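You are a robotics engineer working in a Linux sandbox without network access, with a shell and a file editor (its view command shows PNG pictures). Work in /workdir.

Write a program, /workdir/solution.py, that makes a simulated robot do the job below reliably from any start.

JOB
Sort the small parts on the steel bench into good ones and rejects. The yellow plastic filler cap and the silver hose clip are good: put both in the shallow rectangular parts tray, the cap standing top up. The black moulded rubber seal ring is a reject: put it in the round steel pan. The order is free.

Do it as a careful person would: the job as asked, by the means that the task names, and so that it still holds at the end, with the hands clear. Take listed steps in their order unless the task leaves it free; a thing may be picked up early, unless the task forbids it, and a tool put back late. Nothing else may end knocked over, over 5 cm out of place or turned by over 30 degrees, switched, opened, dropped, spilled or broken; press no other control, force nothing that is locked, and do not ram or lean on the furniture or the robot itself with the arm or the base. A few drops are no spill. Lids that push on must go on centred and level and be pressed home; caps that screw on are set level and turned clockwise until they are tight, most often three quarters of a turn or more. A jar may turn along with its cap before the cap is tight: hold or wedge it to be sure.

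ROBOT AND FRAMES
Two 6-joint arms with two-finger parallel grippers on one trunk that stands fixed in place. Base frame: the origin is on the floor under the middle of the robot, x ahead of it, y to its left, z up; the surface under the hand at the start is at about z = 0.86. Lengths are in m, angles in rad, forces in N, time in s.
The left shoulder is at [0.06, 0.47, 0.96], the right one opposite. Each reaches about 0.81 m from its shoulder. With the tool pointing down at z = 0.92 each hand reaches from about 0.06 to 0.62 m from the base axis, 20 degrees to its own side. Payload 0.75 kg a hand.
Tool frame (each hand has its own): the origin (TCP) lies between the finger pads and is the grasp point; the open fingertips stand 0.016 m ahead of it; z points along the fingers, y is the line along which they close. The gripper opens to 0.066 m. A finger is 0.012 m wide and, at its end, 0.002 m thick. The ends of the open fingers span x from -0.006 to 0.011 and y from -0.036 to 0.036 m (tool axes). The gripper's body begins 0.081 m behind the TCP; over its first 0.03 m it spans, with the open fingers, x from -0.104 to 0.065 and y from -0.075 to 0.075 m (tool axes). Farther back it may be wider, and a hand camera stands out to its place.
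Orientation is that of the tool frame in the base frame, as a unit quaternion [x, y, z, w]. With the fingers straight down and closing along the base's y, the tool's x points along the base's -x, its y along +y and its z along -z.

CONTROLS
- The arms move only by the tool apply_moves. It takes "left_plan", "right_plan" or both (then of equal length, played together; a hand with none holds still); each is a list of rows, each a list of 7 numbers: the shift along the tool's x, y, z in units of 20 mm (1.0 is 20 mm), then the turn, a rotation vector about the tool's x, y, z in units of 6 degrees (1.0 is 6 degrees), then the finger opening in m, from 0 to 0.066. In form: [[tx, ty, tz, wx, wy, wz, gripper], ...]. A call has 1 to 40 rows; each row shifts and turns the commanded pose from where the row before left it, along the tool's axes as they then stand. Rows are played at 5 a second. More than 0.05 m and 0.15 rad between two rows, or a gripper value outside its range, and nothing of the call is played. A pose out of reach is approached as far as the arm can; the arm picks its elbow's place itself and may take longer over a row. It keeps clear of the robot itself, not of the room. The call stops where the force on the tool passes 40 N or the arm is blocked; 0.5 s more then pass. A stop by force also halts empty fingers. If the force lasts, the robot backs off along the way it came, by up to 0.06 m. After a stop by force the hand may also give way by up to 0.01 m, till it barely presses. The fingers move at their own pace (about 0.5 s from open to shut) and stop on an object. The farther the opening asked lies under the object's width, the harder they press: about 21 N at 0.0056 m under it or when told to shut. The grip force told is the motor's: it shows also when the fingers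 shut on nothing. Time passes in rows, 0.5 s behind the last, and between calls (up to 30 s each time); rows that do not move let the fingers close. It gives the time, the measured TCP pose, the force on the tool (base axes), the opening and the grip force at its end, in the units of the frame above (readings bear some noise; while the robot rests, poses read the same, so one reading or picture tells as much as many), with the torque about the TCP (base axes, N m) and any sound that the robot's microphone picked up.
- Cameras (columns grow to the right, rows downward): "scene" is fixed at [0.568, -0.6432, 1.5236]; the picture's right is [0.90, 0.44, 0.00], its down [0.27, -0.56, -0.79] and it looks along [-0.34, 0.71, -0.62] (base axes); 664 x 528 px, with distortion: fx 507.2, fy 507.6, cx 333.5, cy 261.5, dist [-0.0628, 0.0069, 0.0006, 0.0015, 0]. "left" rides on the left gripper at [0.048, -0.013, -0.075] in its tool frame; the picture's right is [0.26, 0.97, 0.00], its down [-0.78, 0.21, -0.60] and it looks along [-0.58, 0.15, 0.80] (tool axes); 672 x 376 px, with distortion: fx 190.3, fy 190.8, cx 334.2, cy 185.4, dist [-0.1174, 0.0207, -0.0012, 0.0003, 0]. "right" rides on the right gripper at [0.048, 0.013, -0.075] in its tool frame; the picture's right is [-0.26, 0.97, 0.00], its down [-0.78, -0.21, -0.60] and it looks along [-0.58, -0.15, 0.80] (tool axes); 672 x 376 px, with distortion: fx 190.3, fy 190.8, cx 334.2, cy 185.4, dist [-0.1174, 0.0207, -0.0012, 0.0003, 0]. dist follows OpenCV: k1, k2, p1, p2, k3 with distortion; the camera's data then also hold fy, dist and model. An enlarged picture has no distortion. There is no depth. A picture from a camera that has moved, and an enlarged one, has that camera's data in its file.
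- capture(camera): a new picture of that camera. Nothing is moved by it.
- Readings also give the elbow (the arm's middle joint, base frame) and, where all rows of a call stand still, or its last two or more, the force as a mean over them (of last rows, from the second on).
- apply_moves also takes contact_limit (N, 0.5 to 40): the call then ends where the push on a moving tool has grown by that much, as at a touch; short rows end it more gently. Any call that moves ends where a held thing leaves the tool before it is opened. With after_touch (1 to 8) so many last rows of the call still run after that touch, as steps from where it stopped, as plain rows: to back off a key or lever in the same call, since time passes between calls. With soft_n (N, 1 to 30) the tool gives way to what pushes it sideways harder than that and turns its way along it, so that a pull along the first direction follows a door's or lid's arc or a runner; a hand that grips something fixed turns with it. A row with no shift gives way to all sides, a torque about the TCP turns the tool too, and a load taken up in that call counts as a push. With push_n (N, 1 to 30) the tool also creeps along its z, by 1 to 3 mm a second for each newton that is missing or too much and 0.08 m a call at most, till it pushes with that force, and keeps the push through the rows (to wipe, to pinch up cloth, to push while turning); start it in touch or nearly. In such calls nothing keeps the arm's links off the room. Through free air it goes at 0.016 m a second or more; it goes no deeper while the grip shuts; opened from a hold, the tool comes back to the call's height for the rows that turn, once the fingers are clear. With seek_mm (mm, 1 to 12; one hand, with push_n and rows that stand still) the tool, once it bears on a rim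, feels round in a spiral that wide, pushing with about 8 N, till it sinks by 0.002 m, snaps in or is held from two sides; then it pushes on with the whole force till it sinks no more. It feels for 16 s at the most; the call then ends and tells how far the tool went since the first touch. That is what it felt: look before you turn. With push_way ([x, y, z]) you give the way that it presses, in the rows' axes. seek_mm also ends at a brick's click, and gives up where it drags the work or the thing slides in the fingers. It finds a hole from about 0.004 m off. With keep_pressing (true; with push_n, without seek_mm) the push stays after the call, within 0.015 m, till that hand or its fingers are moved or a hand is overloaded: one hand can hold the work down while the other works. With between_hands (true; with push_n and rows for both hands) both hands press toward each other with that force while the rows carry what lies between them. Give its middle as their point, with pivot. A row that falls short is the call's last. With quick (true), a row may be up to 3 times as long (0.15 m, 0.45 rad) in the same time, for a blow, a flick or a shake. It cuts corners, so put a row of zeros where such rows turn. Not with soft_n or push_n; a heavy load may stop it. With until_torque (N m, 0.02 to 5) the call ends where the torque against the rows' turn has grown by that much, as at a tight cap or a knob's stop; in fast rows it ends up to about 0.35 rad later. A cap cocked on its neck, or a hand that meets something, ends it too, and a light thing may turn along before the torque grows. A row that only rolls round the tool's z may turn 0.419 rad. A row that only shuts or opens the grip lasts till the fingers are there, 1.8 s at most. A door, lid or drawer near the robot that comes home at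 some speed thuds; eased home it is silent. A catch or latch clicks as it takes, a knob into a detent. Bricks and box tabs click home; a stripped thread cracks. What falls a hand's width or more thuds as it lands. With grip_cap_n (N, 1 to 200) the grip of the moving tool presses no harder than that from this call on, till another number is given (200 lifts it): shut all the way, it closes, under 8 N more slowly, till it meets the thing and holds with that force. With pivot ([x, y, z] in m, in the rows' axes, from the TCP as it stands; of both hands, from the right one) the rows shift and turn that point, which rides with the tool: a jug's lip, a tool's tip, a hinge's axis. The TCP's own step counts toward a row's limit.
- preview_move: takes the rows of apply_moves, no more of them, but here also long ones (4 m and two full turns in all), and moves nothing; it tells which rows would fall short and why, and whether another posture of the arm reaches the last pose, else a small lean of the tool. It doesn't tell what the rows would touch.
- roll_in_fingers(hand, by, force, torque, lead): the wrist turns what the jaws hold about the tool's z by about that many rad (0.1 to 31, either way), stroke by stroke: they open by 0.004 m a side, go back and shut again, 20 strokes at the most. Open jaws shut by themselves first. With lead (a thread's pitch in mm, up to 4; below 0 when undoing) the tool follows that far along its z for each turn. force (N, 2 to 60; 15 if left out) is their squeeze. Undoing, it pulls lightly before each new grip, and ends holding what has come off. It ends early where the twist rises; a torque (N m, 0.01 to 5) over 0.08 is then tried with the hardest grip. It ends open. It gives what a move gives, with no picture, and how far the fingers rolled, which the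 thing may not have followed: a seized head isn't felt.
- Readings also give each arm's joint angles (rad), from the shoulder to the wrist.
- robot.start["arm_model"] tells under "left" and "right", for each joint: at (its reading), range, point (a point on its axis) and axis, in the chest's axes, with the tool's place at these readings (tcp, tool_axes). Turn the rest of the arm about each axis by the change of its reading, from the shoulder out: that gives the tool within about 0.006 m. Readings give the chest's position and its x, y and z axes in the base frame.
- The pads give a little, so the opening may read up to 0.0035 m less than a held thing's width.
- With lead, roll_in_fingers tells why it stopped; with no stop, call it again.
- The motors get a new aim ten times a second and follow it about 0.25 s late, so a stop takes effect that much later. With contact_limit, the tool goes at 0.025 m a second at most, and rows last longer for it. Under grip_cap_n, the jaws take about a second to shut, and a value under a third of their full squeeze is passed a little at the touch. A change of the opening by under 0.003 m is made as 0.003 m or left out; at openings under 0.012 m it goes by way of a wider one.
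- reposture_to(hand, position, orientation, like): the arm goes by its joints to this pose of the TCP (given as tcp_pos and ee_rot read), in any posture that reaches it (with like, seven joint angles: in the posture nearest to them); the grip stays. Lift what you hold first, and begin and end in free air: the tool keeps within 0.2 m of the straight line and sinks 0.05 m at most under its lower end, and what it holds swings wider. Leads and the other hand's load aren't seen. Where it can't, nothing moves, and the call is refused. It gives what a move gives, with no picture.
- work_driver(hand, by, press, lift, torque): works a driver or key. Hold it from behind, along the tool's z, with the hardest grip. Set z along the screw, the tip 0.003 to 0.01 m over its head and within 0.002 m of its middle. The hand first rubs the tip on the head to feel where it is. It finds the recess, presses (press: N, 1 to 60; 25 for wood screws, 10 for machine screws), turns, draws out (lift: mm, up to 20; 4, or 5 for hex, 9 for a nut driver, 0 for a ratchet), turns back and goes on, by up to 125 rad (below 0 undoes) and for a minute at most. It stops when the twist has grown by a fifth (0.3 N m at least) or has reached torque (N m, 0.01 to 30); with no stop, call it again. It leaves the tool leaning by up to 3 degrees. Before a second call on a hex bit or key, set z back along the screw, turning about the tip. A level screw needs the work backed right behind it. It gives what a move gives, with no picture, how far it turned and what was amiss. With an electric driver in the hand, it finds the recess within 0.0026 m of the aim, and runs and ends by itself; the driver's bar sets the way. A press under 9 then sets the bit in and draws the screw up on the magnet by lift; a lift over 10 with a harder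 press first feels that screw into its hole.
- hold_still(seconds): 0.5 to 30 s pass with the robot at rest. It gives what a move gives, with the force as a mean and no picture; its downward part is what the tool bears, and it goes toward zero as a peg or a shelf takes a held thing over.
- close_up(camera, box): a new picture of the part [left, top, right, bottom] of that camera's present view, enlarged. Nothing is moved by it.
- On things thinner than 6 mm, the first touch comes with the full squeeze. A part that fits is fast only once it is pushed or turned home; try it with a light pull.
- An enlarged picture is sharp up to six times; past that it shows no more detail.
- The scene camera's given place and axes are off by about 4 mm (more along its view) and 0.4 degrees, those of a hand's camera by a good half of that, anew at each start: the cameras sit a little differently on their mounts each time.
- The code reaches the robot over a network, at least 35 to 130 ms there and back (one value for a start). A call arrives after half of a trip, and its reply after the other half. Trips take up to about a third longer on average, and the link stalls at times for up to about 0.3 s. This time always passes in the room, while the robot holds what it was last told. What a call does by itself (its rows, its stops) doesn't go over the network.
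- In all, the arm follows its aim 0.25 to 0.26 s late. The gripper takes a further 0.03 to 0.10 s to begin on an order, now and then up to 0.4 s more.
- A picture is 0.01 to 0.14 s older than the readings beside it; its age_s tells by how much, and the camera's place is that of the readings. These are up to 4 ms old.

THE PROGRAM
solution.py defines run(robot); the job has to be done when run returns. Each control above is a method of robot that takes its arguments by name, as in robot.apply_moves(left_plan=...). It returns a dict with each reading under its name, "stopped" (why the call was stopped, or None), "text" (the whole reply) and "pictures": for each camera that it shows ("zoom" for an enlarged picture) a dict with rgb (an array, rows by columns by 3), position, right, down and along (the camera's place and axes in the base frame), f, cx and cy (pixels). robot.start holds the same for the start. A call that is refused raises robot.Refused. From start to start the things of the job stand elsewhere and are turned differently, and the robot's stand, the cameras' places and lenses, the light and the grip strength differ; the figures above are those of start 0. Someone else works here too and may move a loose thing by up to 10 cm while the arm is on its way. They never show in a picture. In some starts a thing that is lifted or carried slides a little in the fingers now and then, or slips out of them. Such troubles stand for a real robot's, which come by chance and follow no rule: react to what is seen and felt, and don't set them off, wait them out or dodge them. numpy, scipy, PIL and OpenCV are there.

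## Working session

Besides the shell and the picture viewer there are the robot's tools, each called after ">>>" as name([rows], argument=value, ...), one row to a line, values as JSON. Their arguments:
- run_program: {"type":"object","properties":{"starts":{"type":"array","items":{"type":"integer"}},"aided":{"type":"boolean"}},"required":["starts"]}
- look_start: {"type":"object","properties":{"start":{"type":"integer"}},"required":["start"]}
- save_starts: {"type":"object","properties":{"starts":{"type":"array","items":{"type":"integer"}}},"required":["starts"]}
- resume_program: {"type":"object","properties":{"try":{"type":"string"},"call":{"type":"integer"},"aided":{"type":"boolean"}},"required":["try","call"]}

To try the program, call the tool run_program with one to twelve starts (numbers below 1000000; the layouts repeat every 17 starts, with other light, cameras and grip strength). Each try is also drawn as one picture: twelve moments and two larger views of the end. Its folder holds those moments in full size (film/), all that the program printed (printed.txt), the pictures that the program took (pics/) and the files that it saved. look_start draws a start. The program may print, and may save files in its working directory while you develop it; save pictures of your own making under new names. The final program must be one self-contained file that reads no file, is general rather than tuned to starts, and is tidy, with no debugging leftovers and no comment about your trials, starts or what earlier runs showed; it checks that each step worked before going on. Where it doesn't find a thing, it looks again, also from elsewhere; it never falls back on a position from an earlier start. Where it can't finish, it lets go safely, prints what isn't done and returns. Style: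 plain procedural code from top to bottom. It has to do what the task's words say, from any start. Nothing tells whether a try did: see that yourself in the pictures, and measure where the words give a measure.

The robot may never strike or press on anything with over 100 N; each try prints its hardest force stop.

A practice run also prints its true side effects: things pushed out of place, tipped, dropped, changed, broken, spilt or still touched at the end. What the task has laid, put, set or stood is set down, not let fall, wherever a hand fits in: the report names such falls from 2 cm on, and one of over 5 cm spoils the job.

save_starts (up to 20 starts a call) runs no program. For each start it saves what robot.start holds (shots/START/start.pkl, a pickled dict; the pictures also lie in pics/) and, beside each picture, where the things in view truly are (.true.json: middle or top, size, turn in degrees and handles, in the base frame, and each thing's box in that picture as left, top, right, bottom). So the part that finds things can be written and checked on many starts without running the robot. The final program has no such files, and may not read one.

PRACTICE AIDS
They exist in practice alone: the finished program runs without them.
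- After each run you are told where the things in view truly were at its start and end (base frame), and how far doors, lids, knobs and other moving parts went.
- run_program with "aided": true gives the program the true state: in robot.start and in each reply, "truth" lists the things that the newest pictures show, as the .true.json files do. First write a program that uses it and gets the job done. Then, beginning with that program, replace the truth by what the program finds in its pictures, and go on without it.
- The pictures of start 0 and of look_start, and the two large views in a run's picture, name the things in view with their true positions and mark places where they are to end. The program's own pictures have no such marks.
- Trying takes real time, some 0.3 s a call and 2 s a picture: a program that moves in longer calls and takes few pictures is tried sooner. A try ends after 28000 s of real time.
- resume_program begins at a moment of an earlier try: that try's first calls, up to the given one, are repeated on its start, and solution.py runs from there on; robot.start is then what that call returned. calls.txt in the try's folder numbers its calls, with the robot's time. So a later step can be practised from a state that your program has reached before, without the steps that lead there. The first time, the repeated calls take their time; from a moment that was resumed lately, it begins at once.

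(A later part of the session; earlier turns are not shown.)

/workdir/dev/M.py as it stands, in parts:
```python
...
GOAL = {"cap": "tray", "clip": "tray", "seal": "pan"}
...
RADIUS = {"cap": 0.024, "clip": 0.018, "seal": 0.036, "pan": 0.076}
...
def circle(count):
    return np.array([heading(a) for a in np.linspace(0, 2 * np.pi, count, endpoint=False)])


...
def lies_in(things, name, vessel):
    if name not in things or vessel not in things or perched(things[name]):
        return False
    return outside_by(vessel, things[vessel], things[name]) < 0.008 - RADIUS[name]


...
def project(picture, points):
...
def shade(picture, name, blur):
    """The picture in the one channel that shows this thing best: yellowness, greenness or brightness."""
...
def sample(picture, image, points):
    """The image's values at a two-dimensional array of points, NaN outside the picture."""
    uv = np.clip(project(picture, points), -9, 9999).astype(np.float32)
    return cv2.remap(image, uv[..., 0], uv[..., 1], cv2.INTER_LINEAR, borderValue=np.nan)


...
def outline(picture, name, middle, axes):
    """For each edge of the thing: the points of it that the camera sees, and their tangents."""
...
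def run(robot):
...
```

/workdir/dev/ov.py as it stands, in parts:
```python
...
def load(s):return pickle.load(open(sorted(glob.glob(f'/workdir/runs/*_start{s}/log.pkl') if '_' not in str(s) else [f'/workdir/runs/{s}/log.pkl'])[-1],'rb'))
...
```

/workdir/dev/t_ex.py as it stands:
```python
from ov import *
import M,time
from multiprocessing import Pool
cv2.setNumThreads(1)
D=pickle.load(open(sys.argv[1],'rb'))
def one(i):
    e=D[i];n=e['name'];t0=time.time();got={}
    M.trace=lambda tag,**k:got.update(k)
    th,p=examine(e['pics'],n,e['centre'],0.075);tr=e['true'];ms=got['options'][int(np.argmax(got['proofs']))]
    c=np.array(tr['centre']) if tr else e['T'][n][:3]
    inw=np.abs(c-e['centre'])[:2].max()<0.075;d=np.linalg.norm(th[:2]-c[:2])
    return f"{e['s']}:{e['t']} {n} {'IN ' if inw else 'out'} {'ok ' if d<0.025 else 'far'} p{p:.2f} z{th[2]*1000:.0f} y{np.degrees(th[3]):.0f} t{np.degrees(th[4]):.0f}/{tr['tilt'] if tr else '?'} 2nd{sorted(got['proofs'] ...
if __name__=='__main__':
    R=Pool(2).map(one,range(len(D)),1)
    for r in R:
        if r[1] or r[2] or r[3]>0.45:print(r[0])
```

```bash
cd /workdir/dev && timeout 560 python t_ex.py exam.pkl | cut -c1-110
```

```text
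300:371.8 cap IN  ok  p0.91 z864 y74 t155/152 2nd0.74  10s
300:461.0 cap IN  ok  p0.93 z865 y69 t155/151 2nd0.84  10s
300:554.1 cap IN  ok  p0.91 z866 y68 t155/151 2nd0.83  11s
300:642.5 cap IN  ok  p0.94 z864 y39 t153/151 2nd0.86  10s
300:730.9 cap IN  ok  p0.77 z864 y-48 t89/90 2nd0.66 [-0.85 -0.12 -0.24][0.15 0.54 0.39] 12s
300:754.0 cap IN  ok  p0.78 z864 y-49 t91/90 2nd0.71 [-0.82 -0.16 -0.24][0.14 0.49 0.39] 11s
300:842.3 cap IN  ok  p0.90 z863 y-80 t152/151 2nd0.82  11s
300:930.0 cap IN  ok  p0.76 z863 y-44 t90/90 2nd0.69 [0.9  0.13 0.45][-0.13 -0.51 -0.33] 12s
300:953.8 cap IN  ok  p0.72 z863 y-43 t90/90 2nd0.65 [0.89 0.17 0.26][-0.15 -0.46 -0.37] 11s
300:1039.2 cap IN  ok  p0.91 z864 y-59 t153/152 2nd0.82  12s
300:1124.7 cap IN  ok  p0.76 z864 y-49 t90/90 2nd0.69 [0.91 0.14 0.22][-0.13 -0.51 -0.4 ] 11s
300:1149.4 cap IN  ok  p0.76 z863 y-49 t90/90 2nd0.67 [0.92 0.2  0.23][-0.13 -0.46 -0.39] 13s
300:1234.2 cap IN  ok  p0.92 z864 y-61 t152/152 2nd0.81  11s
300:1321.4 cap IN  ok  p0.75 z862 y-49 t90/90 2nd0.66 [-0.94 -0.14 -0.23][0.13 0.51 0.4 ] 12s
300:1345.9 cap IN  ok  p0.75 z860 y-50 t90/90 2nd0.68 [-0.93 -0.22 -0.23][0.13 0.44 0.4 ] 11s
300:1434.0 cap IN  ok  p0.93 z864 y-58 t152/152 2nd0.82  13s
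300:1519.0 cap IN  ok  p0.78 z863 y-49 t90/90 2nd0.71 [0.88 0.14 0.21][-0.13 -0.53 -0.42] 11s
300:1611.4 cap IN  ok  p0.91 z863 y0 t180/180 2nd0.91  13s
300:1699.7 cap IN  ok  p0.79 z864 y-53 t90/90 2nd0.72 [-0.9  -0.14 -0.22][0.11 0.52 0.41] 11s
300:1785.0 cap IN  ok  p0.92 z860 y-40 t136/152 2nd0.83  13s
300:1869.1 cap IN  ok  p0.82 z863 y-63 t89/90 2nd0.75 [-0.75 -0.19 -0.2 ][0.14 0.44 0.43] 11s
301:171.8 cap out far p0.85 z849 y-70 t94/90 2nd0.59 [-0.37 -0.03 -0.1 ][0.37 0.69 0.53] 11s
301:201.5 seal IN  far p0.69 z858 y-0 t0/180 2nd0.69  17s
301:295.4 seal IN  ok  p0.77 z862 y-0 t0/180 2nd0.76  16s
301:400.4 cap IN  ok  p0.85 z860 y-65 t88/90 2nd0.75 [ 0.02 -0.85 -0.3 ][-0.46 -0.12  0.38] 10s
301:494.6 cap IN  ok  p0.89 z859 y-65 t88/90 2nd0.82 [ 0.04 -0.53 -0.33][-0.48 -0.19  0.37] 10s
301:555.0 cap IN  ok  p0.89 z860 y-65 t87/90 2nd0.82 [-0.05  0.58  0.3 ][ 0.52  0.18 -0.38] 11s
301:615.6 cap IN  ok  p0.90 z860 y-65 t89/90 2nd0.82 [-0.07  0.57  0.3 ][ 0.5   0.19 -0.38] 10s
301:676.5 cap IN  ok  p0.89 z859 y-65 t89/90 2nd0.81 [-0.05  0.53  0.29][ 0.49  0.2  -0.38] 11s
301:734.2 cap IN  ok  p0.90 z859 y-65 t88/90 2nd0.83 [-0.06  0.59  0.27][ 0.5   0.18 -0.39] 10s
301:791.9 cap IN  ok  p0.90 z860 y-65 t89/90 2nd0.83 [-0.06  0.53  0.3 ][ 0.5   0.2  -0.38] 12s
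301:847.6 cap IN  ok  p0.89 z859 y-65 t87/90 2nd0.81 [-0.07  0.57  0.28][ 0.53  0.19 -0.39] 10s
301:906.9 cap IN  ok  p0.88 z860 y-65 t88/90 2nd0.81 [ 0.05 -0.59 -0.28][-0.52 -0.18  0.38] 12s
301:931.5 cap IN  ok  p0.84 z862 y-67 t92/90 2nd0.60 [0.09 0.77 0.25][ 0.34  0.14 -0.4 ] 10s
301:959.2 cap IN  ok  p0.87 z865 y-64 t91/90 2nd0.64 [ 0.09  0.   -0.96][-0.61 -0.44  0.16] 12s
302:142.0 clip IN  ok  p0.72 z866 y44 t88/90 2nd0.42  13s
302:176.1 clip out ok  p0.38 z867 y-24 t0/90 2nd0.38  14s
302:210.3 seal IN  ok  p0.60 z927 y0 t0/5 2nd0.52  15s
302:254.4 seal IN  ok  p0.81 z928 y0 t0/5 2nd0.74  16s
302:296.8 seal IN  ok  p0.74 z928 y0 t0/5 2nd0.58  15s
302:383.2 seal out ok  p0.79 z928 y0 t0/5 2nd0.39  15s
302:570.2 clip IN  ok  p0.45 z862 y34 t65/90 2nd0.38  14s
302:606.4 clip out ok  p0.42 z866 y60 t0/90 2nd0.39  13s
303:216.8 seal IN  ok  p0.83 z927 y-0 t0/0 2nd0.76  15s
303:260.4 seal out ok  p0.43 z925 y-0 t0/0 2nd0.35  14s
303:303.6 seal IN  ok  p0.67 z926 y0 t0/0 2nd0.60  15s
303:391.2 seal out ok  p0.75 z928 y0 t0/0 2nd0.35  14s
303:476.4 seal out far p0.55 z844 y-0 t0/0 2nd0.52  15s
303:627.1 seal IN  ok  p0.83 z927 y-0 t0/0 2nd0.76  15s
```

>>> run_program(starts=[510,511,512,513,514,515,516,517,518,519], aided=true)

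```text
start 510: the program ran to its end; ended at 226 s after 236 calls; force stops 0; side effects: clip s17 was dropped, not set down; 36 mm hose clip was let fall 6 cm into its place; picture: runs/017_start510/film.png
truly, at the start (base frame, m): oil filler cap middle [0.33, -0.08, 0.873], turned -90.0 degrees; parts tray top [0.52, -0.08, 0.863], turned -90.0 degrees; 36 mm hose clip middle [0.357, -0.238, 0.866], turned -155.0 degrees; 72 mm oil seal middle [0.356, 0.036, 0.865], turned -140.0 degrees; drip pan middle [0.323, 0.208, 0.893], turned -180.0 degrees; sponge middle [0.52, -0.25, 0.876]; parts tray middle [0.52, -0.08, 0.875], turned -90.0 degrees; combination spanner middle [0.53, 0.259, 0.864], turned -96.0 degrees; fitting bench bushes drawer middle [0.342, 0.01, 0.721], slid to 0.0 (shut 0.0, open 0.288)
truly, at the end (base frame, m): oil filler cap middle [0.53, -0.069, 0.876], turned -79.0 degrees; parts tray top [0.521, -0.081, 0.863], turned -90.0 degrees; 36 mm hose clip middle [0.508, -0.133, 0.869], turned -160.0 degrees; 72 mm oil seal middle [0.346, 0.211, 0.869], turned -148.0 degrees; drip pan middle [0.326, 0.211, 0.893], turned -180.0 degrees; 62 mm ball bearing middle [0.59, 0.4, 0.869], turned -90.0 degrees
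truly, parts that move: fitting bench bushes drawer slides from 0 (shut) to 288 (open) mm: 0 at the start, 0 to 0 on the way, 0 at the end; fitting bench sockets drawer slides from 0 (shut) to 288 (open) mm: 0 at the start, 0 to 0 on the way, 0 at the end; fitting bench springs drawer slides from 0 (shut) to 288 (open) mm: 0 at the start, 0 to 0 on the way, 0 at the end; valve spring retainer slides from 0 (shut) to 18 (open) mm: -0 at the start, -0 to -0 on the way, -0 at the end
Done: the cap and the clip are in the tray, the seal is in the pan.

start 511: the program ran to its end; ended at 257 s after 230 calls; force stops 0; side effects: none; picture: runs/017_start511/film.png
truly, at the start (base frame, m): oil filler cap middle [0.38, 0.02, 0.873], turned -90.0 degrees; parts tray top [0.57, 0.02, 0.863], turned -90.0 degrees; 36 mm hose clip middle [0.412, -0.137, 0.866], turned -10.0 degrees; 72 mm oil seal middle [0.387, 0.108, 0.865], turned 177.0 degrees; drip pan middle [0.393, 0.297, 0.893], turned -74.0 degrees; sponge middle [0.57, -0.15, 0.876]; parts tray middle [0.57, 0.02, 0.875], turned -90.0 degrees; combination spanner middle [0.58, 0.359, 0.864], turned -96.0 degrees; fitting bench bushes drawer middle [0.392, 0.11, 0.721], slid to 0.0 (shut 0.0, open 0.288)
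truly, at the end (base frame, m): oil filler cap middle [0.576, 0.073, 0.876], turned -42.0 degrees; parts tray top [0.569, 0.02, 0.863], turned -90.0 degrees; 36 mm hose clip middle [0.588, -0.03, 0.869], turned 19.0 degrees; 72 mm oil seal middle [0.387, 0.279, 0.869], turned 154.0 degrees; drip pan middle [0.393, 0.295, 0.893], turned -74.0 degrees
truly, parts that move: fitting bench bushes drawer slides from 0 (shut) to 288 (open) mm: 0 at the start, 0 to 0 on the way, 0 at the end; fitting bench springs drawer slides from 0 (shut) to 288 (open) mm: 0 at the start, 0 to 0 on the way, 0 at the end; valve spring retainer slides from 0 (shut) to 18 (open) mm: -0 at the start, -0 to -0 on the way, -0 at the end
Done: the cap and the clip are in the tray, the seal is in the pan.

start 512: the program crashed; ended at 898 s after 398 calls; force stops 0; side effects: seal s3 on the floor; dish is still touched; clip s17 was dropped, not set down; 36 mm hose clip was let fall 5 cm into its place; picture: runs/017_start512/film.png
truly, at the start (base frame, m): oil filler cap middle [0.38, 0.12, 0.873], turned -90.0 degrees; parts tray top [0.57, 0.12, 0.863], turned -90.0 degrees; 36 mm hose clip middle [0.392, -0.059, 0.866], turned 108.0 degrees; 72 mm oil seal middle [0.332, 0.206, 0.865], turned -142.0 degrees; drip pan middle [0.409, 0.472, 0.893], turned -69.0 degrees; combination spanner middle [0.58, 0.459, 0.864], turned -96.0 degrees; parts tray middle [0.57, 0.12, 0.875], turned -90.0 degrees; wrench socket middle [0.7, 0.38, 0.879], turned -90.0 degrees; fitting bench bushes drawer middle [0.392, 0.21, 0.721], slid to 0.0 (shut 0.0, open 0.288); 62 mm ball bearing middle [0.64, 0.6, 0.869], turned -90.0 degrees; valve spring retainer middle [0.74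, 0.49, 0.899], slid to -0.0 (shut 0.0, open 0.018); valve spring middle [0.74, 0.49, 0.874], turned -90.0 degrees
truly, at the end (base frame, m): oil filler cap middle [0.564, 0.178, 0.876], turned -50.0 degrees; parts tray top [0.569, 0.124, 0.863], turned -90.0 degrees; 36 mm hose clip middle [0.571, 0.091, 0.869], turned 173.0 degrees; drip pan middle [0.409, 0.472, 0.893], turned -69.0 degrees; parts tray middle [0.569, 0.124, 0.875], turned -90.0 degrees; sponge middle [0.57, -0.05, 0.876]; left spark plug middle [0.87, 0.15, 0.972], turned -90.0 degrees; wrench socket middle [0.7, 0.38, 0.879], turned -90.0 degrees; right spark plug middle [0.87, 0.01, 0.972], turned -90.0 degrees; left stud nut middle [0.87, 0.24, 0.953], turned -90.0 degrees; fitting bench springs drawer middle [0.392, 0.21, 0.606], slid to 0.0 (shut 0.0, open 0.288); combination spanner middle [0.58, 0.459, 0.864], turned -96.0 degrees; valve spring middle [0.74, 0.49, 0.874], turned -90.0 degrees; valve spring retainer middle [0.74, 0.49, 0.899], slid to -0.0 (shut 0.0, open 0.018)
truly, parts that move: fitting bench bushes drawer slides from 0 (shut) to 288 (open) mm: 0 at the start, 0 to 0 on the way, 0 at the end; valve spring retainer slides from 0 (shut) to 18 (open) mm: -0 at the start, -0 to -0 on the way, -0 at the end; fitting bench springs drawer slides from 0 (shut) to 288 (open) mm: 0 at the start, 0 to 0 on the way, 0 at the end; spring tester ram slides from 0 (shut) to 36 (open) mm: -0 at the start, -0 to -0 on the way, -0 at the end; fitting bench sockets drawer slides from 0 (shut) to 288 (open) mm: 0 at the start, 0 to 0 on the way, 0 at the end
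Traceback (most recent call last):
  File "solution.py", line 1043, in run
    try:_run(_Spy(robot))
        ~~~~^^^^^^^^^^^^^
  File "solution.py", line 1066, in _run
    def _run(robot,_main=_run):_main(_Slippy(robot))
                               ~~~~~^^^^^^^^^^^^^^^^
  File "solution.py", line 976, in run
    sort_parts(robot, now, todo)
    ~~~~~~~~~~^^^^^^^^^^^^^^^^^^
  File "solution.py", line 958, in sort_parts
    if pick_up(robot, now, job, things, bias):
       ~~~~~~~^^^^^^^^^^^^^^^^^^^^^^^^^^^^^^^
  File "solution.py", line 879, in pick_up
    set_gap(robot, now, hand, 0.0)
    ~~~~~~~^^^^^^^^^^^^^^^^^^^^^^^
  File "solution.py", line 741, in set_gap
    now.update(robot.apply_moves(**{hand + "_plan": [[0, 0, 0, 0, 0, 0, float(min(gap, FULL_GAP))]] * 3}))
               ~~~~~~~~~~~~~~~~~^^^^^^^^^^^^^^^^^^^^^^^^^^^^^^^^^^^^^^^^^^^^^^^^^^^^^^^^^^^^^^^^^^^^^^^^^
  File "solution.py", line 1061, in apply_moves
    o=s.r.apply_moves(**k)
  File "solution.py", line 1029, in f
    if _tm.time()-_T0>1500:raise RuntimeError('practice wall clock guard')
                           ^^^^^^^^^^^^^^^^^^^^^^^^^^^^^^^^^^^^^^^^^^^^^^^
RuntimeError: practice wall clock guard

start 513: the program ran to its end; ended at 222 s after 228 calls; force stops 0; side effects: clip s17 was dropped, not set down; 36 mm hose clip was let fall 6 cm into its place; picture: runs/017_start513/film.png
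truly, at the start (base frame, m): oil filler cap middle [0.33, -0.18, 0.873], turned -90.0 degrees; parts tray top [0.52, -0.18, 0.863], turned -90.0 degrees; 36 mm hose clip middle [0.262, -0.186, 0.866], turned 66.0 degrees; 72 mm oil seal middle [0.296, -0.076, 0.865], turned -162.0 degrees; drip pan middle [0.342, 0.138, 0.893], turned -162.0 degrees; parts tray middle [0.52, -0.18, 0.875], turned -90.0 degrees; combination spanner middle [0.53, 0.159, 0.864], turned -96.0 degrees; sponge middle [0.52, -0.35, 0.876]; fitting bench bushes drawer middle [0.342, -0.09, 0.721], slid to 0.0 (shut 0.0, open 0.288); wrench socket middle [0.65, 0.08, 0.879], turned -90.0 degrees
truly, at the end (base frame, m): oil filler cap middle [0.509, -0.135, 0.876], turned -110.0 degrees; parts tray top [0.518, -0.181, 0.863], turned -91.0 degrees; 36 mm hose clip middle [0.527, -0.231, 0.869], turned 75.0 degrees; 72 mm oil seal middle [0.344, 0.124, 0.869], turned -175.0 degrees; drip pan middle [0.343, 0.142, 0.893], turned -161.0 degrees; sponge middle [0.52, -0.35, 0.876]
truly, parts that move: fitting bench bushes drawer slides from 0 (shut) to 288 (open) mm: 0 at the start, 0 to 0 on the way, 0 at the end; fitting bench sockets drawer slides from 0 (shut) to 288 (open) mm: 0 at the start, 0 to 0 on the way, 0 at the end; valve spring retainer slides from 0 (shut) to 18 (open) mm: -0 at the start, -0 to -0 on the way, -0 at the end
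Done: the cap and the clip are in the tray, the seal is in the pan.

start 514: the program ran to its end; ended at 254 s after 227 calls; force stops 0; side effects: none; picture: runs/017_start514/film.png
truly, at the start (base frame, m): oil filler cap middle [0.43, -0.03, 0.873], turned -90.0 degrees; parts tray top [0.62, -0.03, 0.863], turned -90.0 degrees; 36 mm hose clip middle [0.448, -0.162, 0.866], turned -158.0 degrees; 72 mm oil seal middle [0.401, 0.071, 0.865], turned -150.0 degrees; drip pan middle [0.45, 0.279, 0.893], turned 88.0 degrees; combination spanner middle [0.63, 0.309, 0.864], turned -96.0 degrees; parts tray middle [0.62, -0.03, 0.875], turned -90.0 degrees; fitting bench bushes drawer middle [0.442, 0.06, 0.721], slid to 0.0 (shut 0.0, open 0.288); sponge middle [0.62, -0.2, 0.876]
truly, at the end (base frame, m): oil filler cap middle [0.633, -0.054, 0.876], turned -101.0 degrees; parts tray top [0.62, -0.033, 0.863], turned -90.0 degrees; 36 mm hose clip middle [0.595, -0.102, 0.869], turned -174.0 degrees; 72 mm oil seal middle [0.452, 0.293, 0.869], turned -76.0 degrees; drip pan middle [0.449, 0.275, 0.893], turned 89.0 degrees
truly, parts that move: fitting bench bushes drawer slides from 0 (shut) to 288 (open) mm: 0 at the start, 0 to 0 on the way, 0 at the end; fitting bench springs drawer slides from 0 (shut) to 288 (open) mm: 0 at the start, 0 to 0 on the way, 0 at the end; valve spring retainer slides from 0 (shut) to 18 (open) mm: -0 at the start, -0 to -0 on the way, -0 at the end; fitting bench sockets drawer slides from 0 (shut) to 288 (open) mm: 0 at the start, 0 to 0 on the way, 0 at the end
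Done: the cap and the clip are in the tray, the seal is in the pan.

start 515: the program ran to its end; ended at 372 s after 293 calls; force stops 0; side effects: none; picture: runs/017_start515/film.png
truly, at the start (base frame, m): oil filler cap middle [0.38, 0.07, 0.873], turned -90.0 degrees; parts tray top [0.57, 0.07, 0.863], turned -90.0 degrees; 36 mm hose clip middle [0.36, -0.068, 0.866], turned 71.0 degrees; 72 mm oil seal middle [0.326, 0.199, 0.865], turned 97.0 degrees; drip pan middle [0.433, 0.476, 0.893], turned 111.0 degrees; combination spanner middle [0.58, 0.409, 0.864], turned -96.0 degrees; sponge middle [0.57, -0.1, 0.876]; 62 mm ball bearing middle [0.64, 0.55, 0.869], turned -90.0 degrees; parts tray middle [0.57, 0.07, 0.875], turned -90.0 degrees; wrench socket middle [0.7, 0.33, 0.879], turned -90.0 degrees; valve spring retainer middle [0.74, 0.44, 0.899], slid to -0.0 (shut 0.0, open 0.018); valve spring retainer middle [0.74, 0.51, 0.899], slid to -0.0 (shut 0.0, open 0.018); valve spring middle [0.74, 0.44, 0.874], turned -90.0 degrees; valve spring middle [0.74, 0.51, 0.874], turned -90.0 degrees; fitting bench bushes drawer middle [0.392, 0.16, 0.721], slid to 0.0 (shut 0.0, open 0.288)
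truly, at the end (base frame, m): oil filler cap middle [0.551, 0.126, 0.876], turned -27.0 degrees; parts tray top [0.567, 0.068, 0.863], turned -90.0 degrees; 36 mm hose clip middle [0.569, 0.062, 0.869], turned 109.0 degrees; 72 mm oil seal middle [0.437, 0.49, 0.869], turned -153.0 degrees; drip pan middle [0.433, 0.476, 0.893], turned 111.0 degrees; combination spanner middle [0.58, 0.409, 0.864], turned -96.0 degrees
truly, parts that move: valve spring retainer slides from 0 (shut) to 18 (open) mm: -0 at the start, -0 to -0 on the way, -0 at the end; fitting bench bushes drawer slides from 0 (shut) to 288 (open) mm: 0 at the start, 0 to 0 on the way, 0 at the end; fitting bench springs drawer slides from 0 (shut) to 288 (open) mm: 0 at the start, 0 to 0 on the way, 0 at the end
Done: the cap and the clip are in the tray, the seal is in the pan.

start 516: the program ran to its end; ended at 279 s after 266 calls; force stops 0; side effects: none; picture: runs/017_start516/film.png
truly, at the start (base frame, m): oil filler cap middle [0.33, -0.18, 0.873], turned -90.0 degrees; parts tray top [0.52, -0.18, 0.863], turned -90.0 degrees; 36 mm hose clip middle [0.389, -0.314, 0.866], turned 156.0 degrees; 72 mm oil seal middle [0.353, -0.073, 0.865], turned 61.0 degrees; drip pan middle [0.34, 0.214, 0.893], turned -58.0 degrees; parts tray middle [0.52, -0.18, 0.875], turned -90.0 degrees; 62 mm ball bearing middle [0.59, 0.3, 0.869], turned -90.0 degrees; sponge middle [0.52, -0.35, 0.876]; piston middle [0.69, 0.44, 0.894], turned -90.0 degrees; valve tappet middle [0.68, 0.6, 0.884], turned -90.0 degrees; plain rocker bush middle [0.64, 0.67, 0.874], turned -90.0 degrees; fitting bench bushes drawer middle [0.342, -0.09, 0.721], slid to 0.0 (shut 0.0, open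 0.288); valve spring retainer middle [0.69, 0.26, 0.899], slid to -0.0 (shut 0.0, open 0.018); combination spanner middle [0.53, 0.159, 0.864], turned -96.0 degrees; valve spring middle [0.69, 0.26, 0.874], turned -90.0 degrees
truly, at the end (base frame, m): oil filler cap middle [0.534, -0.208, 0.876], turned -9.0 degrees; parts tray top [0.514, -0.179, 0.863], turned -91.0 degrees; 36 mm hose clip middle [0.489, -0.13, 0.869], turned 177.0 degrees; 72 mm oil seal middle [0.364, 0.221, 0.869], turned 126.0 degrees; drip pan middle [0.34, 0.214, 0.893], turned -58.0 degrees; sponge middle [0.52, -0.35, 0.876]
truly, parts that move: fitting bench bushes drawer slides from 0 (shut) to 288 (open) mm: 0 at the start, 0 to 0 on the way, 0 at the end; valve spring retainer slides from 0 (shut) to 18 (open) mm: -0 at the start, -0 to -0 on the way, -0 at the end
Done: the cap and the clip are in the tray, the seal is in the pan.

start 517: the program ran to its end; ended at 228 s after 235 calls; force stops 0; side effects: none; picture: runs/017_start517/film.png
truly, at the start (base frame, m): oil filler cap middle [0.43, -0.03, 0.873], turned -90.0 degrees; parts tray top [0.62, -0.03, 0.863], turned -90.0 degrees; 36 mm hose clip middle [0.469, -0.19, 0.866], turned 28.0 degrees; 72 mm oil seal middle [0.428, 0.082, 0.865], turned -127.0 degrees; drip pan middle [0.464, 0.28, 0.893], turned -90.0 degrees; fitting bench bushes drawer middle [0.442, 0.06, 0.721], slid to 0.0 (shut 0.0, open 0.288); sponge middle [0.62, -0.2, 0.876]; parts tray middle [0.62, -0.03, 0.875], turned -90.0 degrees
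truly, at the end (base frame, m): oil filler cap middle [0.609, -0.102, 0.876], turned -131.0 degrees; parts tray top [0.618, -0.03, 0.863], turned -90.0 degrees; 36 mm hose clip middle [0.666, -0.059, 0.869], turned 41.0 degrees; 72 mm oil seal middle [0.462, 0.29, 0.869], turned -149.0 degrees; drip pan middle [0.464, 0.28, 0.893], turned -90.0 degrees
truly, parts that move: fitting bench bushes drawer slides from 0 (shut) to 288 (open) mm: 0 at the start, 0 to 0 on the way, 0 at the end; fitting bench springs drawer slides from 0 (shut) to 288 (open) mm: 0 at the start, 0 to 0 on the way, 0 at the end; valve spring retainer slides from 0 (shut) to 18 (open) mm: -0 at the start, -0 to -0 on the way, -0 at the end; fitting bench sockets drawer slides from 0 (shut) to 288 (open) mm: 0 at the start, 0 to 0 on the way, 0 at the end
Done: the cap and the clip are in the tray, the seal is in the pan.

start 518: the program ran to its end; ended at 686 s after 513 calls; force stops 1, the hardest at 40 N; side effects: head cap was dropped, not set down; seal s3 was dropped, not set down; oil filler cap was let fall 7 cm into its place; 72 mm oil seal was let fall 8 cm into its place; picture: runs/017_start518/film.png
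truly, at the start (base frame, m): oil filler cap middle [0.43, -0.08, 0.873], turned -90.0 degrees; parts tray top [0.62, -0.08, 0.863], turned -90.0 degrees; 36 mm hose clip middle [0.349, -0.125, 0.866], turned -110.0 degrees; 72 mm oil seal middle [0.397, 0.023, 0.865], turned 97.0 degrees; drip pan middle [0.449, 0.231, 0.893], turned 37.0 degrees; parts tray middle [0.62, -0.08, 0.875], turned -90.0 degrees; fitting bench bushes drawer middle [0.442, 0.01, 0.721], slid to 0.0 (shut 0.0, open 0.288); sponge middle [0.62, -0.25, 0.876]
truly, at the end (base frame, m): oil filler cap middle [0.572, -0.064, 0.876], turned -112.0 degrees; parts tray top [0.619, -0.083, 0.863], turned -90.0 degrees; 36 mm hose clip middle [0.607, -0.147, 0.869], turned -147.0 degrees; 72 mm oil seal middle [0.442, 0.202, 0.869], turned 69.0 degrees; drip pan middle [0.444, 0.23, 0.893], turned 36.0 degrees
truly, parts that move: fitting bench bushes drawer slides from 0 (shut) to 288 (open) mm: 0 at the start, 0 to 0 on the way, 0 at the end; fitting bench sockets drawer slides from 0 (shut) to 288 (open) mm: 0 at the start, 0 to 0 on the way, 0 at the end; fitting bench springs drawer slides from 0 (shut) to 288 (open) mm: 0 at the start, 0 to 0 on the way, 0 at the end; valve spring retainer slides from 0 (shut) to 18 (open) mm: -0 at the start, -0 to -0 on the way, -0 at the end
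Not done: the cap is not set down in the tray.

start 519: the program crashed; ended at 1079 s after 696 calls; force stops 0; side effects: head cap tipped; head cap was dropped, not set down; oil filler cap was let fall 8 cm into its place; picture: runs/017_start519/film.png
truly, at the start (base frame, m): oil filler cap middle [0.33, -0.08, 0.873], turned -90.0 degrees; parts tray top [0.52, -0.08, 0.863], turned -90.0 degrees; 36 mm hose clip middle [0.4, -0.271, 0.866], turned -158.0 degrees; 72 mm oil seal middle [0.35, 0.049, 0.865], turned 36.0 degrees; drip pan middle [0.4, 0.277, 0.893], turned -7.0 degrees; sponge middle [0.52, -0.25, 0.876]; parts tray middle [0.52, -0.08, 0.875], turned -90.0 degrees; combination spanner middle [0.53, 0.259, 0.864], turned -96.0 degrees; fitting bench bushes drawer middle [0.342, 0.01, 0.721], slid to 0.0 (shut 0.0, open 0.288)
truly, at the end (base frame, m): oil filler cap middle [0.343, -0.018, 0.884], turned -9.0 degrees; parts tray top [0.52, -0.077, 0.863], turned -90.0 degrees; 36 mm hose clip middle [0.505, -0.132, 0.869], turned -170.0 degrees; 72 mm oil seal middle [0.4, 0.262, 0.869], turned 78.0 degrees; drip pan middle [0.401, 0.28, 0.893], turned -7.0 degrees; sponge middle [0.52, -0.25, 0.876]; parts tray middle [0.52, -0.077, 0.875], turned -90.0 degrees; 62 mm ball bearing middle [0.594, 0.4, 0.869], turned -81.0 degrees
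truly, parts that move: fitting bench bushes drawer slides from 0 (shut) to 288 (open) mm: 0 at the start, 0 to 0 on the way, 0 at the end; fitting bench sockets drawer slides from 0 (shut) to 288 (open) mm: 0 at the start, 0 to 0 on the way, 0 at the end; valve spring retainer slides from 0 (shut) to 18 (open) mm: -0 at the start, -0 to -0 on the way, -0 at the end; spring tester ram slides from 0 (shut) to 36 (open) mm: -0 at the start, -0 to -0 on the way, -0 at the end; spring tester gauge needle turns from -5 (shut) to 280 (open) degrees: -0.1 at the start, -0.1 to -0.1 on the way, -0.1 at the end; height comparator ram slides from 0 (shut) to 78 (open) mm: -0 at the start, -0 to -0 on the way, -0 at the end; height comparator lever turns from 0 (shut) to 100 (open) degrees: -0 at the start, -0 to -0 on the way, -0 at the end; fitting bench nuts drawer slides from 0 (shut) to 288 (open) mm: 0 at the start, 0 to 0 on the way, 0 at the end
Traceback (most recent call last):
  File "solution.py", line 1043, in run
    try:_run(_Spy(robot))
        ~~~~^^^^^^^^^^^^^
  File "solution.py", line 1066, in _run
    def _run(robot,_main=_run):_main(_Slippy(robot))
                               ~~~~~^^^^^^^^^^^^^^^^
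  File "solution.py", line 976, in run
    sort_parts(robot, now, todo)
    ~~~~~~~~~~^^^^^^^^^^^^^^^^^^
  File "solution.py", line 947, in sort_parts
    things = survey(robot, now, things, set_down, failed, lost)
  File "solution.py", line 837, in survey
    thing = search_by_hand(robot, now, name, things, np.array([*last[:2], BENCH]))
  File "solution.py", line 802, in search_by_hand
    move(robot, now, hand, aimed_at(hand, place, back, aside), FULL_GAP, 0.02, 0.035)
    ~~~~^^^^^^^^^^^^^^^^^^^^^^^^^^^^^^^^^^^^^^^^^^^^^^^^^^^^^^^^^^^^^^^^^^^^^^^^^^^^^
  File "solution.py", line 732, in move
    stops += not go(robot, now, hand, stance, gap, step)
                 ~~^^^^^^^^^^^^^^^^^^^^^^^^^^^^^^^^^^^^^
  File "solution.py", line 721, in go
    now.update(robot.apply_moves(**{hand + "_plan": rows[first:first + 40]}))
               ~~~~~~~~~~~~~~~~~^^^^^^^^^^^^^^^^^^^^^^^^^^^^^^^^^^^^^^^^^^^^
  File "solution.py", line 1061, in apply_moves
    o=s.r.apply_moves(**k)
  File "solution.py", line 1029, in f
    if _tm.time()-_T0>1500:raise RuntimeError('practice wall clock guard')
                           ^^^^^^^^^^^^^^^^^^^^^^^^^^^^^^^^^^^^^^^^^^^^^^^
RuntimeError: practice wall clock guard
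```

```bash
cd /workdir; python dev/rep.py 017 | sed -E 's/(ex-?0\.[0-9]+ ){6,}/ex.. /g; s/RIB [^]]*\][^]]*\]//g'
```

```text
017_start510 
    @5.9 cap->tray r5 c0.3 .96 .96 T-0.1 G45.4 SLIP at=[0.4253, -0.1047, 0.9545] FFalse 
    @42.5 clip->tray r10 c0.3 .89 .88 T0.3 G32.7 SLIP at=[0.5126, -0.13, 0.938] FFalse 
    @79.6 clip->tray r10 c0.7 .91 .78 T-0.5 G34.0 s.65 s.65 S-0.7,34.0 .90 
    @127.2 seal->pan l5 c0.9 .84 .74 T1.5 G8.4 s.62 s.63 .46 S6.5,8.4 .89 
    @174.4 cap->tray r20 c1.2 .95 .95 T-0.6 G46.5 s.59 s.61 S-0.8,46.5 .81
017_start511 
    @6.0 seal->pan l0 c0.9 .89(1,15,4) .67 T-3.0 G8.4 SLIP at=[0.4067, 0.1291, 0.9735] FFalse 
    @38.4 seal->pan l0 c1.0 .77 .65 T-3.8 G11.8 SLIP at=[0.4164, 0.1264, 0.9551] FFalse ex0.94 
  @107.2 FOUND seal [383,127]y0t0 true [([0.387,0.117,0.865],0)] s.93(1,-16,0) 
    @107.2 seal->pan l0 c1.0 .80 .66 T-2.1 G8.8 s.65 s.64 .46 S2.3,8.5 .93 
    @151.4 cap->tray l30 c2.2 .94 .94 T-2.0 G45.4 s.77 s.77 S0.9,45.2 .64 
    @202.6 clip->tray r35 c3.4 .93 .71 T2.8 G32.3 s.84 s.84 S2.5,32.3 .90
017_start512 
    @3.3 cap->tray l15 c0.7 .94 .96 T0.8 G47.1 s.82 s.83 S2.9,47.1 .96 
    @46.2 seal->pan l0 c0.9 .86 .73 T3.2 G10.8 SLIP at=[0.4077, 0.45, 0.9712] FFalse ex.. 
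  @848.5 FOUND seal None true [] SURVEY['seal'][] 
    @848.5 clip->tray l30 c1.7 .86 .80 T2.6 G32.8 SLIP at=[0.5778, 0.0844, 0.9303] FFalse SURVEY['seal'][] 
    @880.5 clip->tray l30 c2.3 .86(9,1,15) .90 T0.9
017_start513 
    @5.9 cap->tray r5 c0.1 .97 .95 T3.2 G45.7 s.65 s.55 SLIP at=[0.5084, -0.1471, 0.9215] S43.5,0.0 FFalse 
    @44.6 clip->tray r0 c0.2 .90 .93 T4.5 G32.6 SLIP at=[0.5219, -0.2217, 0.9429] FFalse 
    @81.3 clip->tray r0 c1.3 .92 .89 T4.2 G32.5 s.60 s.60 S4.5,32.5 .91 
    @124.8 cap->tray r10 c0.4 .96 .94 T2.7 G46.4 s.67 s.66 S2.6,46.4 .96 
    @167.9 seal->pan l15 c1.9 .78 .72 T0.9 G12.1 s.49 s.50 .42 S0.3,11.9 .96
017_start514 
    @5.8 seal->pan l5 c0.9 .77 .69 T-0.9 G8.5 SLIP at=[0.4238, 0.0846, 0.9732] FFalse 
    @37.4 seal->pan l0 c1.0 .94 .69 T-0.6 G11.5 SLIP at=[0.4157, 0.0904, 0.951] FFalse ex0.91 
  @103.5 FOUND seal [400,66]y-0t0 true [([0.403,0.067,0.865],0)] s.95 
    @103.5 seal->pan l0 c1.0 .82 .75 T0.6 G11.5 s.67 s.67 .70 S4.5,11.5 .93 
    @148.3 clip->tray r25 c4.8 .90 .88 T1.2 G32.4 s.68 s.67 S4.5,32.2 .90 
    @195.8 cap->tray r35 c4.9 .92 .91 T0.4 G46.9 s.60 s.74 S-0.5,46.7 .54
017_start515 
    @5.7 seal->pan l0 c0.9 .85 .12 N 
    @27.6 seal->pan l0 c1.0 .77 .78 T-1.5 G8.6 SLIP at=[0.4194, 0.3454, 0.978] FFalse ex0.91 
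  @97.5 FOUND seal [390,279]y-0t0 true [([0.395,0.288,0.865],0)] s.92(-2,19,0) 
    @97.5 seal->pan l0 c0.9 .91 .73 T1.3 G11.9 SLIP at=[0.4124, 0.3655, 0.9732] FFalse ex0.77 
  @163.4 FOUND seal [402,295]y-0t0 true [([0.406,0.304,0.865],180)] s.75(-3,19,0) 
    @163.4 cap->tray l20 c1.3 .94 .95 T0.0 G45.9 s.77 s.77 S-2.7,45.5 .77 ex0.77 
  @242.4 FOUND seal [403,295]y-0t0 true [([0.406,0.304,0.865],180)] s.75(-3,19,0) 
    @242.4 clip->tray l35 c2.6 .89 .88 T0.0 G32.3 s.72 s.66 S-1.3,32.3 .68 ex0.78 
  @325.4 FOUND seal [403,296]y-0t0 true [([0.406,0.304,0.865],180)] s.75(-3,19,0) 
    @325.4 seal->pan l0 c1.0 .76 .65 T1.4 G11.6 s.80 s.81 .62 S4.9,11.6 .76
017_start516 
    @4.2 cap->tray r0 c0.0 .97 .03 N 
    @24.7 cap->tray r0 c0.0 .98 .92 T2.1 G46.0 s.75 s.77 SLIP at=[0.5315, -0.2222, 0.9082] S24.7,0.0 FFalse ex0.95 
  @97.0 FOUND cap [535,-227]y0t0 true [([0.541,-0.233,0.876],0)] s.96 
    @97.0 cap->tray r5 c0.2 .95 .92 T3.1 G46.8 s.77 s.76 SLIP at=[0.5425, -0.2218, 0.937] S59.0,0.0 FFalse 
    @129.1 clip->tray r5 c0.4 .89 .89 T1.8 G33.9 s.78 s.77 S1.6,33.9 .91 
    @174.1 seal->pan l15 c2.9 .58 .74 T-0.5 G12.1 s.78 s.79 .44 S4.3,11.7 .83 
    @222.7 cap->tray r20 c1.0 .96 .96 T1.8 G46.4 s.73 s.73 S7.0,46.4 .72
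017_start517 
    @6.1 seal->pan l5 c0.9 .69 .67 T-5.3 G8.6 SLIP at=[0.4712, 0.2564, 0.9841] FFalse 
    @40.6 seal->pan l0 c1.0 .64 .55 T0.1 G8.6 s.57 s.58 .60 S5.2,8.6 .80 
    @88.9 cap->tray r35 c5.1 .93 .94 T0.5 G46.4 SLIP at=[0.497, -0.0566, 0.9609] FFalse 
    @126.9 cap->tray r35 c5.1 .94 .94 T0.4 G46.0 s.80 s.78 S1.3,46.0 .88 
    @172.4 clip->tray r45 c6.0 .92 .90 T2.8 G32.6 s.67 s.67 S-1.2,32.3 .88
017_start518 
    @6.2 seal->pan l5 c1.1 .83 .74 T-0.3 G12.3 SLIP at=[0.4388, 0.1586, 0.9794] FFalse ex0.91 
  @76.0 FOUND seal [413,103]y-0t0 true [([0.423,0.112,0.865],0)] s.74 
    @76.0 seal->pan l0 c1.0 .89 .59 T10.1 N ex0.90 
  @134.2 FOUND seal [413,103]y-0t0 true [([0.423,0.112,0.865],0)] s.74 
    @134.2 seal->pan l0 c1.1 .80 .73 T3.8 G10.5 SLIP at=[0.4385, 0.211, 0.9729] FFalse ex0.90 
  @199.0 FOUND seal [449,196]y-0t0 true [([0.457,0.207,0.869],0)] s.67 
    @199.0 clip->tray r25 c2.4 .92 .91 T3.4 G32.9 [LOST t216.4 +2s z0.897] FFalse ex0.89 
  @263.3 FOUND seal [450,196]y0t0 true [([0.457,0.207,0.869],0)] s.69 
    @263.3 clip->tray r25 c2.7 .90 .87 T2.5 G35.0 s.76 s.66 S2.8,34.7 .87 ex0.89 
  @342.0 FOUND seal [449,196]y-0t0 true [([0.457,0.207,0.869],0)] s.70 
    @342.0 cap->tray r35 c3.4 .92 .95 T2.0 G46.9 [LOST t364.0 +6s z0.959] FFalse [STOP t371.2 +14s z0.970] ex0.89 
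  @412.2 FOUND seal [450,196]y0t0 true [([0.457,0.207,0.869],0)] s.70 
    @412.2 cap->tray r40 c25.1 .24 N ex0.63 
  @454.7 FOUND cap [572,-68]y-33t25 true [([0.572,-0.064,0.876],0)] s.65 ex0.89 
  @485.4 FOUND seal [449,196]y0t0 true [([0.457,0.207,0.869],0)] s.69 
    @485.4 cap->bench l50+0 c79.5 .33(19,-2,-10) N ex0.91 
  @532.2 FOUND seal [449,196]y-0t0 true [([0.457,0.207,0.869],0)] s.67 
    @532.2 seal->pan l0 c1.1 .88 .75 T-0.6 G9.1 s.68 s.68 .52 S4.2,9.1 .86 
    @575.3 cap->tray r40 c31.0 .27 N 
    @593.6 cap->tray r40 c32.1 .24 N ex0.64 
  @637.4 FOUND cap [574,-66]y-19t20 true [([0.572,-0.064,0.876],0)] s.64 
    @637.4 cap->bench r55+0 c97.8 .65(34,-7,-9) N 
    @647.7 cap->tray r45 c32.5 .39(-37,20,-1) N 
    @666.0 cap->tray r40 c32.0 .28 N
017_start519 
    @6.0 clip->tray r10 c0.3 .89 .90 T0.9 G32.5 s.69 s.70 S0.2,32.5 .91 
    @54.5 cap->tray r20 c0.8 .95 .95 T1.6 G45.5 SLIP at=[0.4596, -0.0862, 0.9555] FFalse ex0.92 
  @124.5 FOUND cap [333,-85]y0t180 true [([0.346,-0.074,0.873],180)] s.88(16,16,0) 
    @124.5 cap->bench r-35+89 c16.9 .90 .88 T-3.2 G45.8 S-7.8,45.8 short short short short short short short short short short short short short short short ex0.78  short short short short short 
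  @213.8 FOUND cap [320,-50]y60t93 true [([0.322,-0.071,0.884],90)] s.58(-2,-20,0) 
    @213.8 cap->bench l35-65 c3.6 .91 .95 T0.9 G47.6 SLIP at=[0.3595, 0.0896, 1.0045] FFalse short short short short ex0.58 ex0.59 ex0.06  
  @332.6 FOUND cap [588,396]y7t21 true [([0.343,-0.018,0.884],90)] s.29 SURVEY[][('cap', '245', '414')] 
    @332.6 cap->bench l10+10 c0.2 .80 .74 T-0.3 G56.7 N ex0.64 
  @385.7 FOUND cap [590,401]y-6t17 true [([0.343,-0.018,0.884],90)] s.37 SURVEY[][('cap', '247', '419')] 
    @385.7 seal->pan l0 c0.9 .74 .67 T0.3 G8.4 s.63 s.63 .51 S5.8,8.4 .92 ex0.67 
  @462.1 FOUND cap [589,401]y6t16 true [([0.343,-0.018,0.884],90)] s.32 SURVEY[][('cap', '246', '419')] 
    @462.1 cap->bench l5+5 c1.0 .86 .82 T-0.8 G56.7 N ex0.57 ex0.47 ex0.08  ex.. short short short short short short short short short short ex0.12 short short short short short short short short ex0.06 short short short short short ex0.15 short short short short short short short short short short ex0.46  short short short short short short short short short short ex0.34  short short short short short short short short short short ex0.23 short short short short short short short short ex0.27 short short short short short short short short short short ex0.14 short short short short short short short short short short ex0.16 short short short short short short short short short short ex0.24  short short short short short short short short short short ex0.13  short short short short short short short short short short ex0.10 short short short
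```

```bash
cd /workdir/dev; cat > t_stats.py <<'E'
from M import *
import pickle,glob
Y=[]
for f in sorted(glob.glob('../runs/01[3567]*/log.pkl')):
    L=pickle.load(open(f,'rb'));run=f.split('/')[2];job=None;last=None
    sur=[e for e in L if e['tag']=='survey']
    for n in GOAL:
        P=[e['T'][n][:2] for e in sur if n in e['T'] and lies_in(e['T'],n,GOAL[n])]
        d=[round(np.linalg.norm(p-P[-1])*1000) for p in P]
        if d and max(d)>9 and run[:3] in('016','017'):print(run,n,'dist to end',d)
    for i,e in enumerate(L):
        if e['tag']=='job':job=e['job'];things=[s for s in sur if s['t']<=e['t']][-1]['things'];bias=None
        if e['tag']=='look' and e['camera']!='scene' and e['name']==job['name'] and e['match']['proof']>.55:last=e
        if e['tag']=='grip':bias=last['match']['thing'][:3]-things[job['name']][:3]
        if e['tag']=='set' and job['goal']=='tray':
            nx=[x for x in L[i:i+3] if x['tag']=='look' and x['name']==job['name']];s=[s for s in sur if s['t']>e['t']]
            if nx and s and nx[0]['match']['proof']>.7 and job['name'] in s[0]['things']:
                b=nx[0]['match']['thing'][:3]-s[0]['things'][job['name']][:3];Y.append([job['lean'],*(b-bias)])
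Y=np.array(Y);print(len(Y),'bias change pick->tray mm: rms',np.round(1000*Y[:,1:].std(0),1),'90%',np.round(1000*np.percentile(np.linalg.norm(Y[:,1:3],axis=1),[50,90,100]),1))
E
python t_stats.py
cat > t_yel.py <<'E'
from M import *
import pickle,glob
R={}
for f in sorted(glob.glob('../runs/01[267]*/log.pkl')):
    for e in pickle.load(open(f,'rb')):
        if e.get('name')!='cap':continue
        ms=[e['match']] if 'match' in e else e['options'][int(np.argmax(e['proofs']))] if e['tag']=='examine' else []
        for m in ms:
            if m['proof']<0.45 or 'cap' not in e['T']:continue
            ok=np.linalg.norm(m['thing'][:2]-e['T']['cap'][:2])<0.035
            disc=np.linspace(0.1,0.8,6)[:,None,None]*RADIUS['cap']*circle(12)
            y=np.nanmedian(sample(m['picture'],shade(m['picture'],'cap',1),m['middle']+disc@m['axes'].T))
            R.setdefault((ok,e.get('camera')=='scene'),[]).append(y)
for k,v in R.items():print('true cap' if k[0] else 'other','scene' if k[1] else 'hand',len(v),np.round(np.nanpercentile(v,[0,2,10,50,90,100]),2))
E
python t_yel.py 2>/dev/null
```

```text
016_start503 cap dist to end [43, 46, 46, 46, 46, 46, 46, 46, 46, 47, 1, 0]
016_start505 cap dist to end [36, 0, 0, 0, 0]
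016_start506 cap dist to end [23, 24, 25, 0]
016_start507 seal dist to end [27, 27, 22, 0]
017_start513 cap dist to end [18, 18, 20, 0, 0]
017_start513 clip dist to end [30, 1, 0, 0]
017_start516 cap dist to end [26, 15, 13, 13, 0]
017_start518 seal dist to end [16, 16, 16, 16, 16, 16, 0, 0, 0, 0, 0, 0]
68 bias change pick->tray mm: rms [5.  3.8 3.7] 90% [ 4.4  9.2 22.3]
true cap scene 175 [0.84 1.01 1.1  1.19 1.28 1.36]
true cap hand 224 [0.78 0.91 1.   1.17 1.28 1.32]
other hand 23 [0.34 0.34 0.35 0.36 0.38 1.32]
other scene 2 [0.35 0.35 0.35 0.35 0.35 0.35]
```

```bash
cd /workdir/dev; cat ex.py; cat > t_show.py <<'E'
from M import *
import pickle,sys
from PIL import Image,ImageDraw
ims=[]
for a in sys.argv[1:]:
  run,t0,t1=a.split(':')
  for e in pickle.load(open(f'../runs/{run}/log.pkl','rb')):
    if float(t0)<=e['t']<=float(t1) and e['tag'] in('look','examine'):
      for m in ([e['match']] if 'match' in e else e['options'][int(np.argmax(e['proofs']))]):
        p=m['picture'];im=Image.fromarray(p['rgb']);d=ImageDraw.Draw(im)
        for pts,_ in outline(p,e['name'],m['middle'],m['axes']):
            for u,v in project(p,pts):d.ellipse((u-1.5,v-1.5,u+1.5,v+1.5),fill='red')
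        im.thumbnail((330,330));ImageDraw.Draw(im).text((3,3),f"{run[-3:]} {e['t']} {e.get('camera','ex')} {e['name']} {m['proof']:.2f}",fill='cyan');ims.append(im)
ims=ims[:16];o=Image.new('RGB',(1320,260*((len(ims)+3)//4)))
for i,im in enumerate(ims):o.paste(im,(i%4*330,i//4*260))
o.save('/tmp/a.png')
E
python t_show.py 017_start518:413:456 017_start519:330:345
```

```text
from ov import *
# start:t ... -> the three views of the best option
ims=[];lab=[];cache={}
for a in sys.argv[1:]:
    s,t,*k=a.split(':');L=cache.get(s) or cache.setdefault(s,load(s))
    e=[e for e in L if e['tag'] in('examine','look') and abs(e['t']-float(t))<0.06][-1]
    for m in (e['options'][int(np.argmax(e['proofs']))] if e['tag']=='examine' else [e['match']]):
        im=draw(m,e['name']);u=project(m['picture'],m['middle']);r=int(0.07/pixel_size(m['picture'],m['middle']))
        im=cv2.getRectSubPix(im,(2*r,2*r),tuple(map(float,u)));ims.append(im);lab.append(f"{a} {m['proof']:.2f} f{m['facing']:.2f}")
mont(ims,6,W=210,labels=lab)
```

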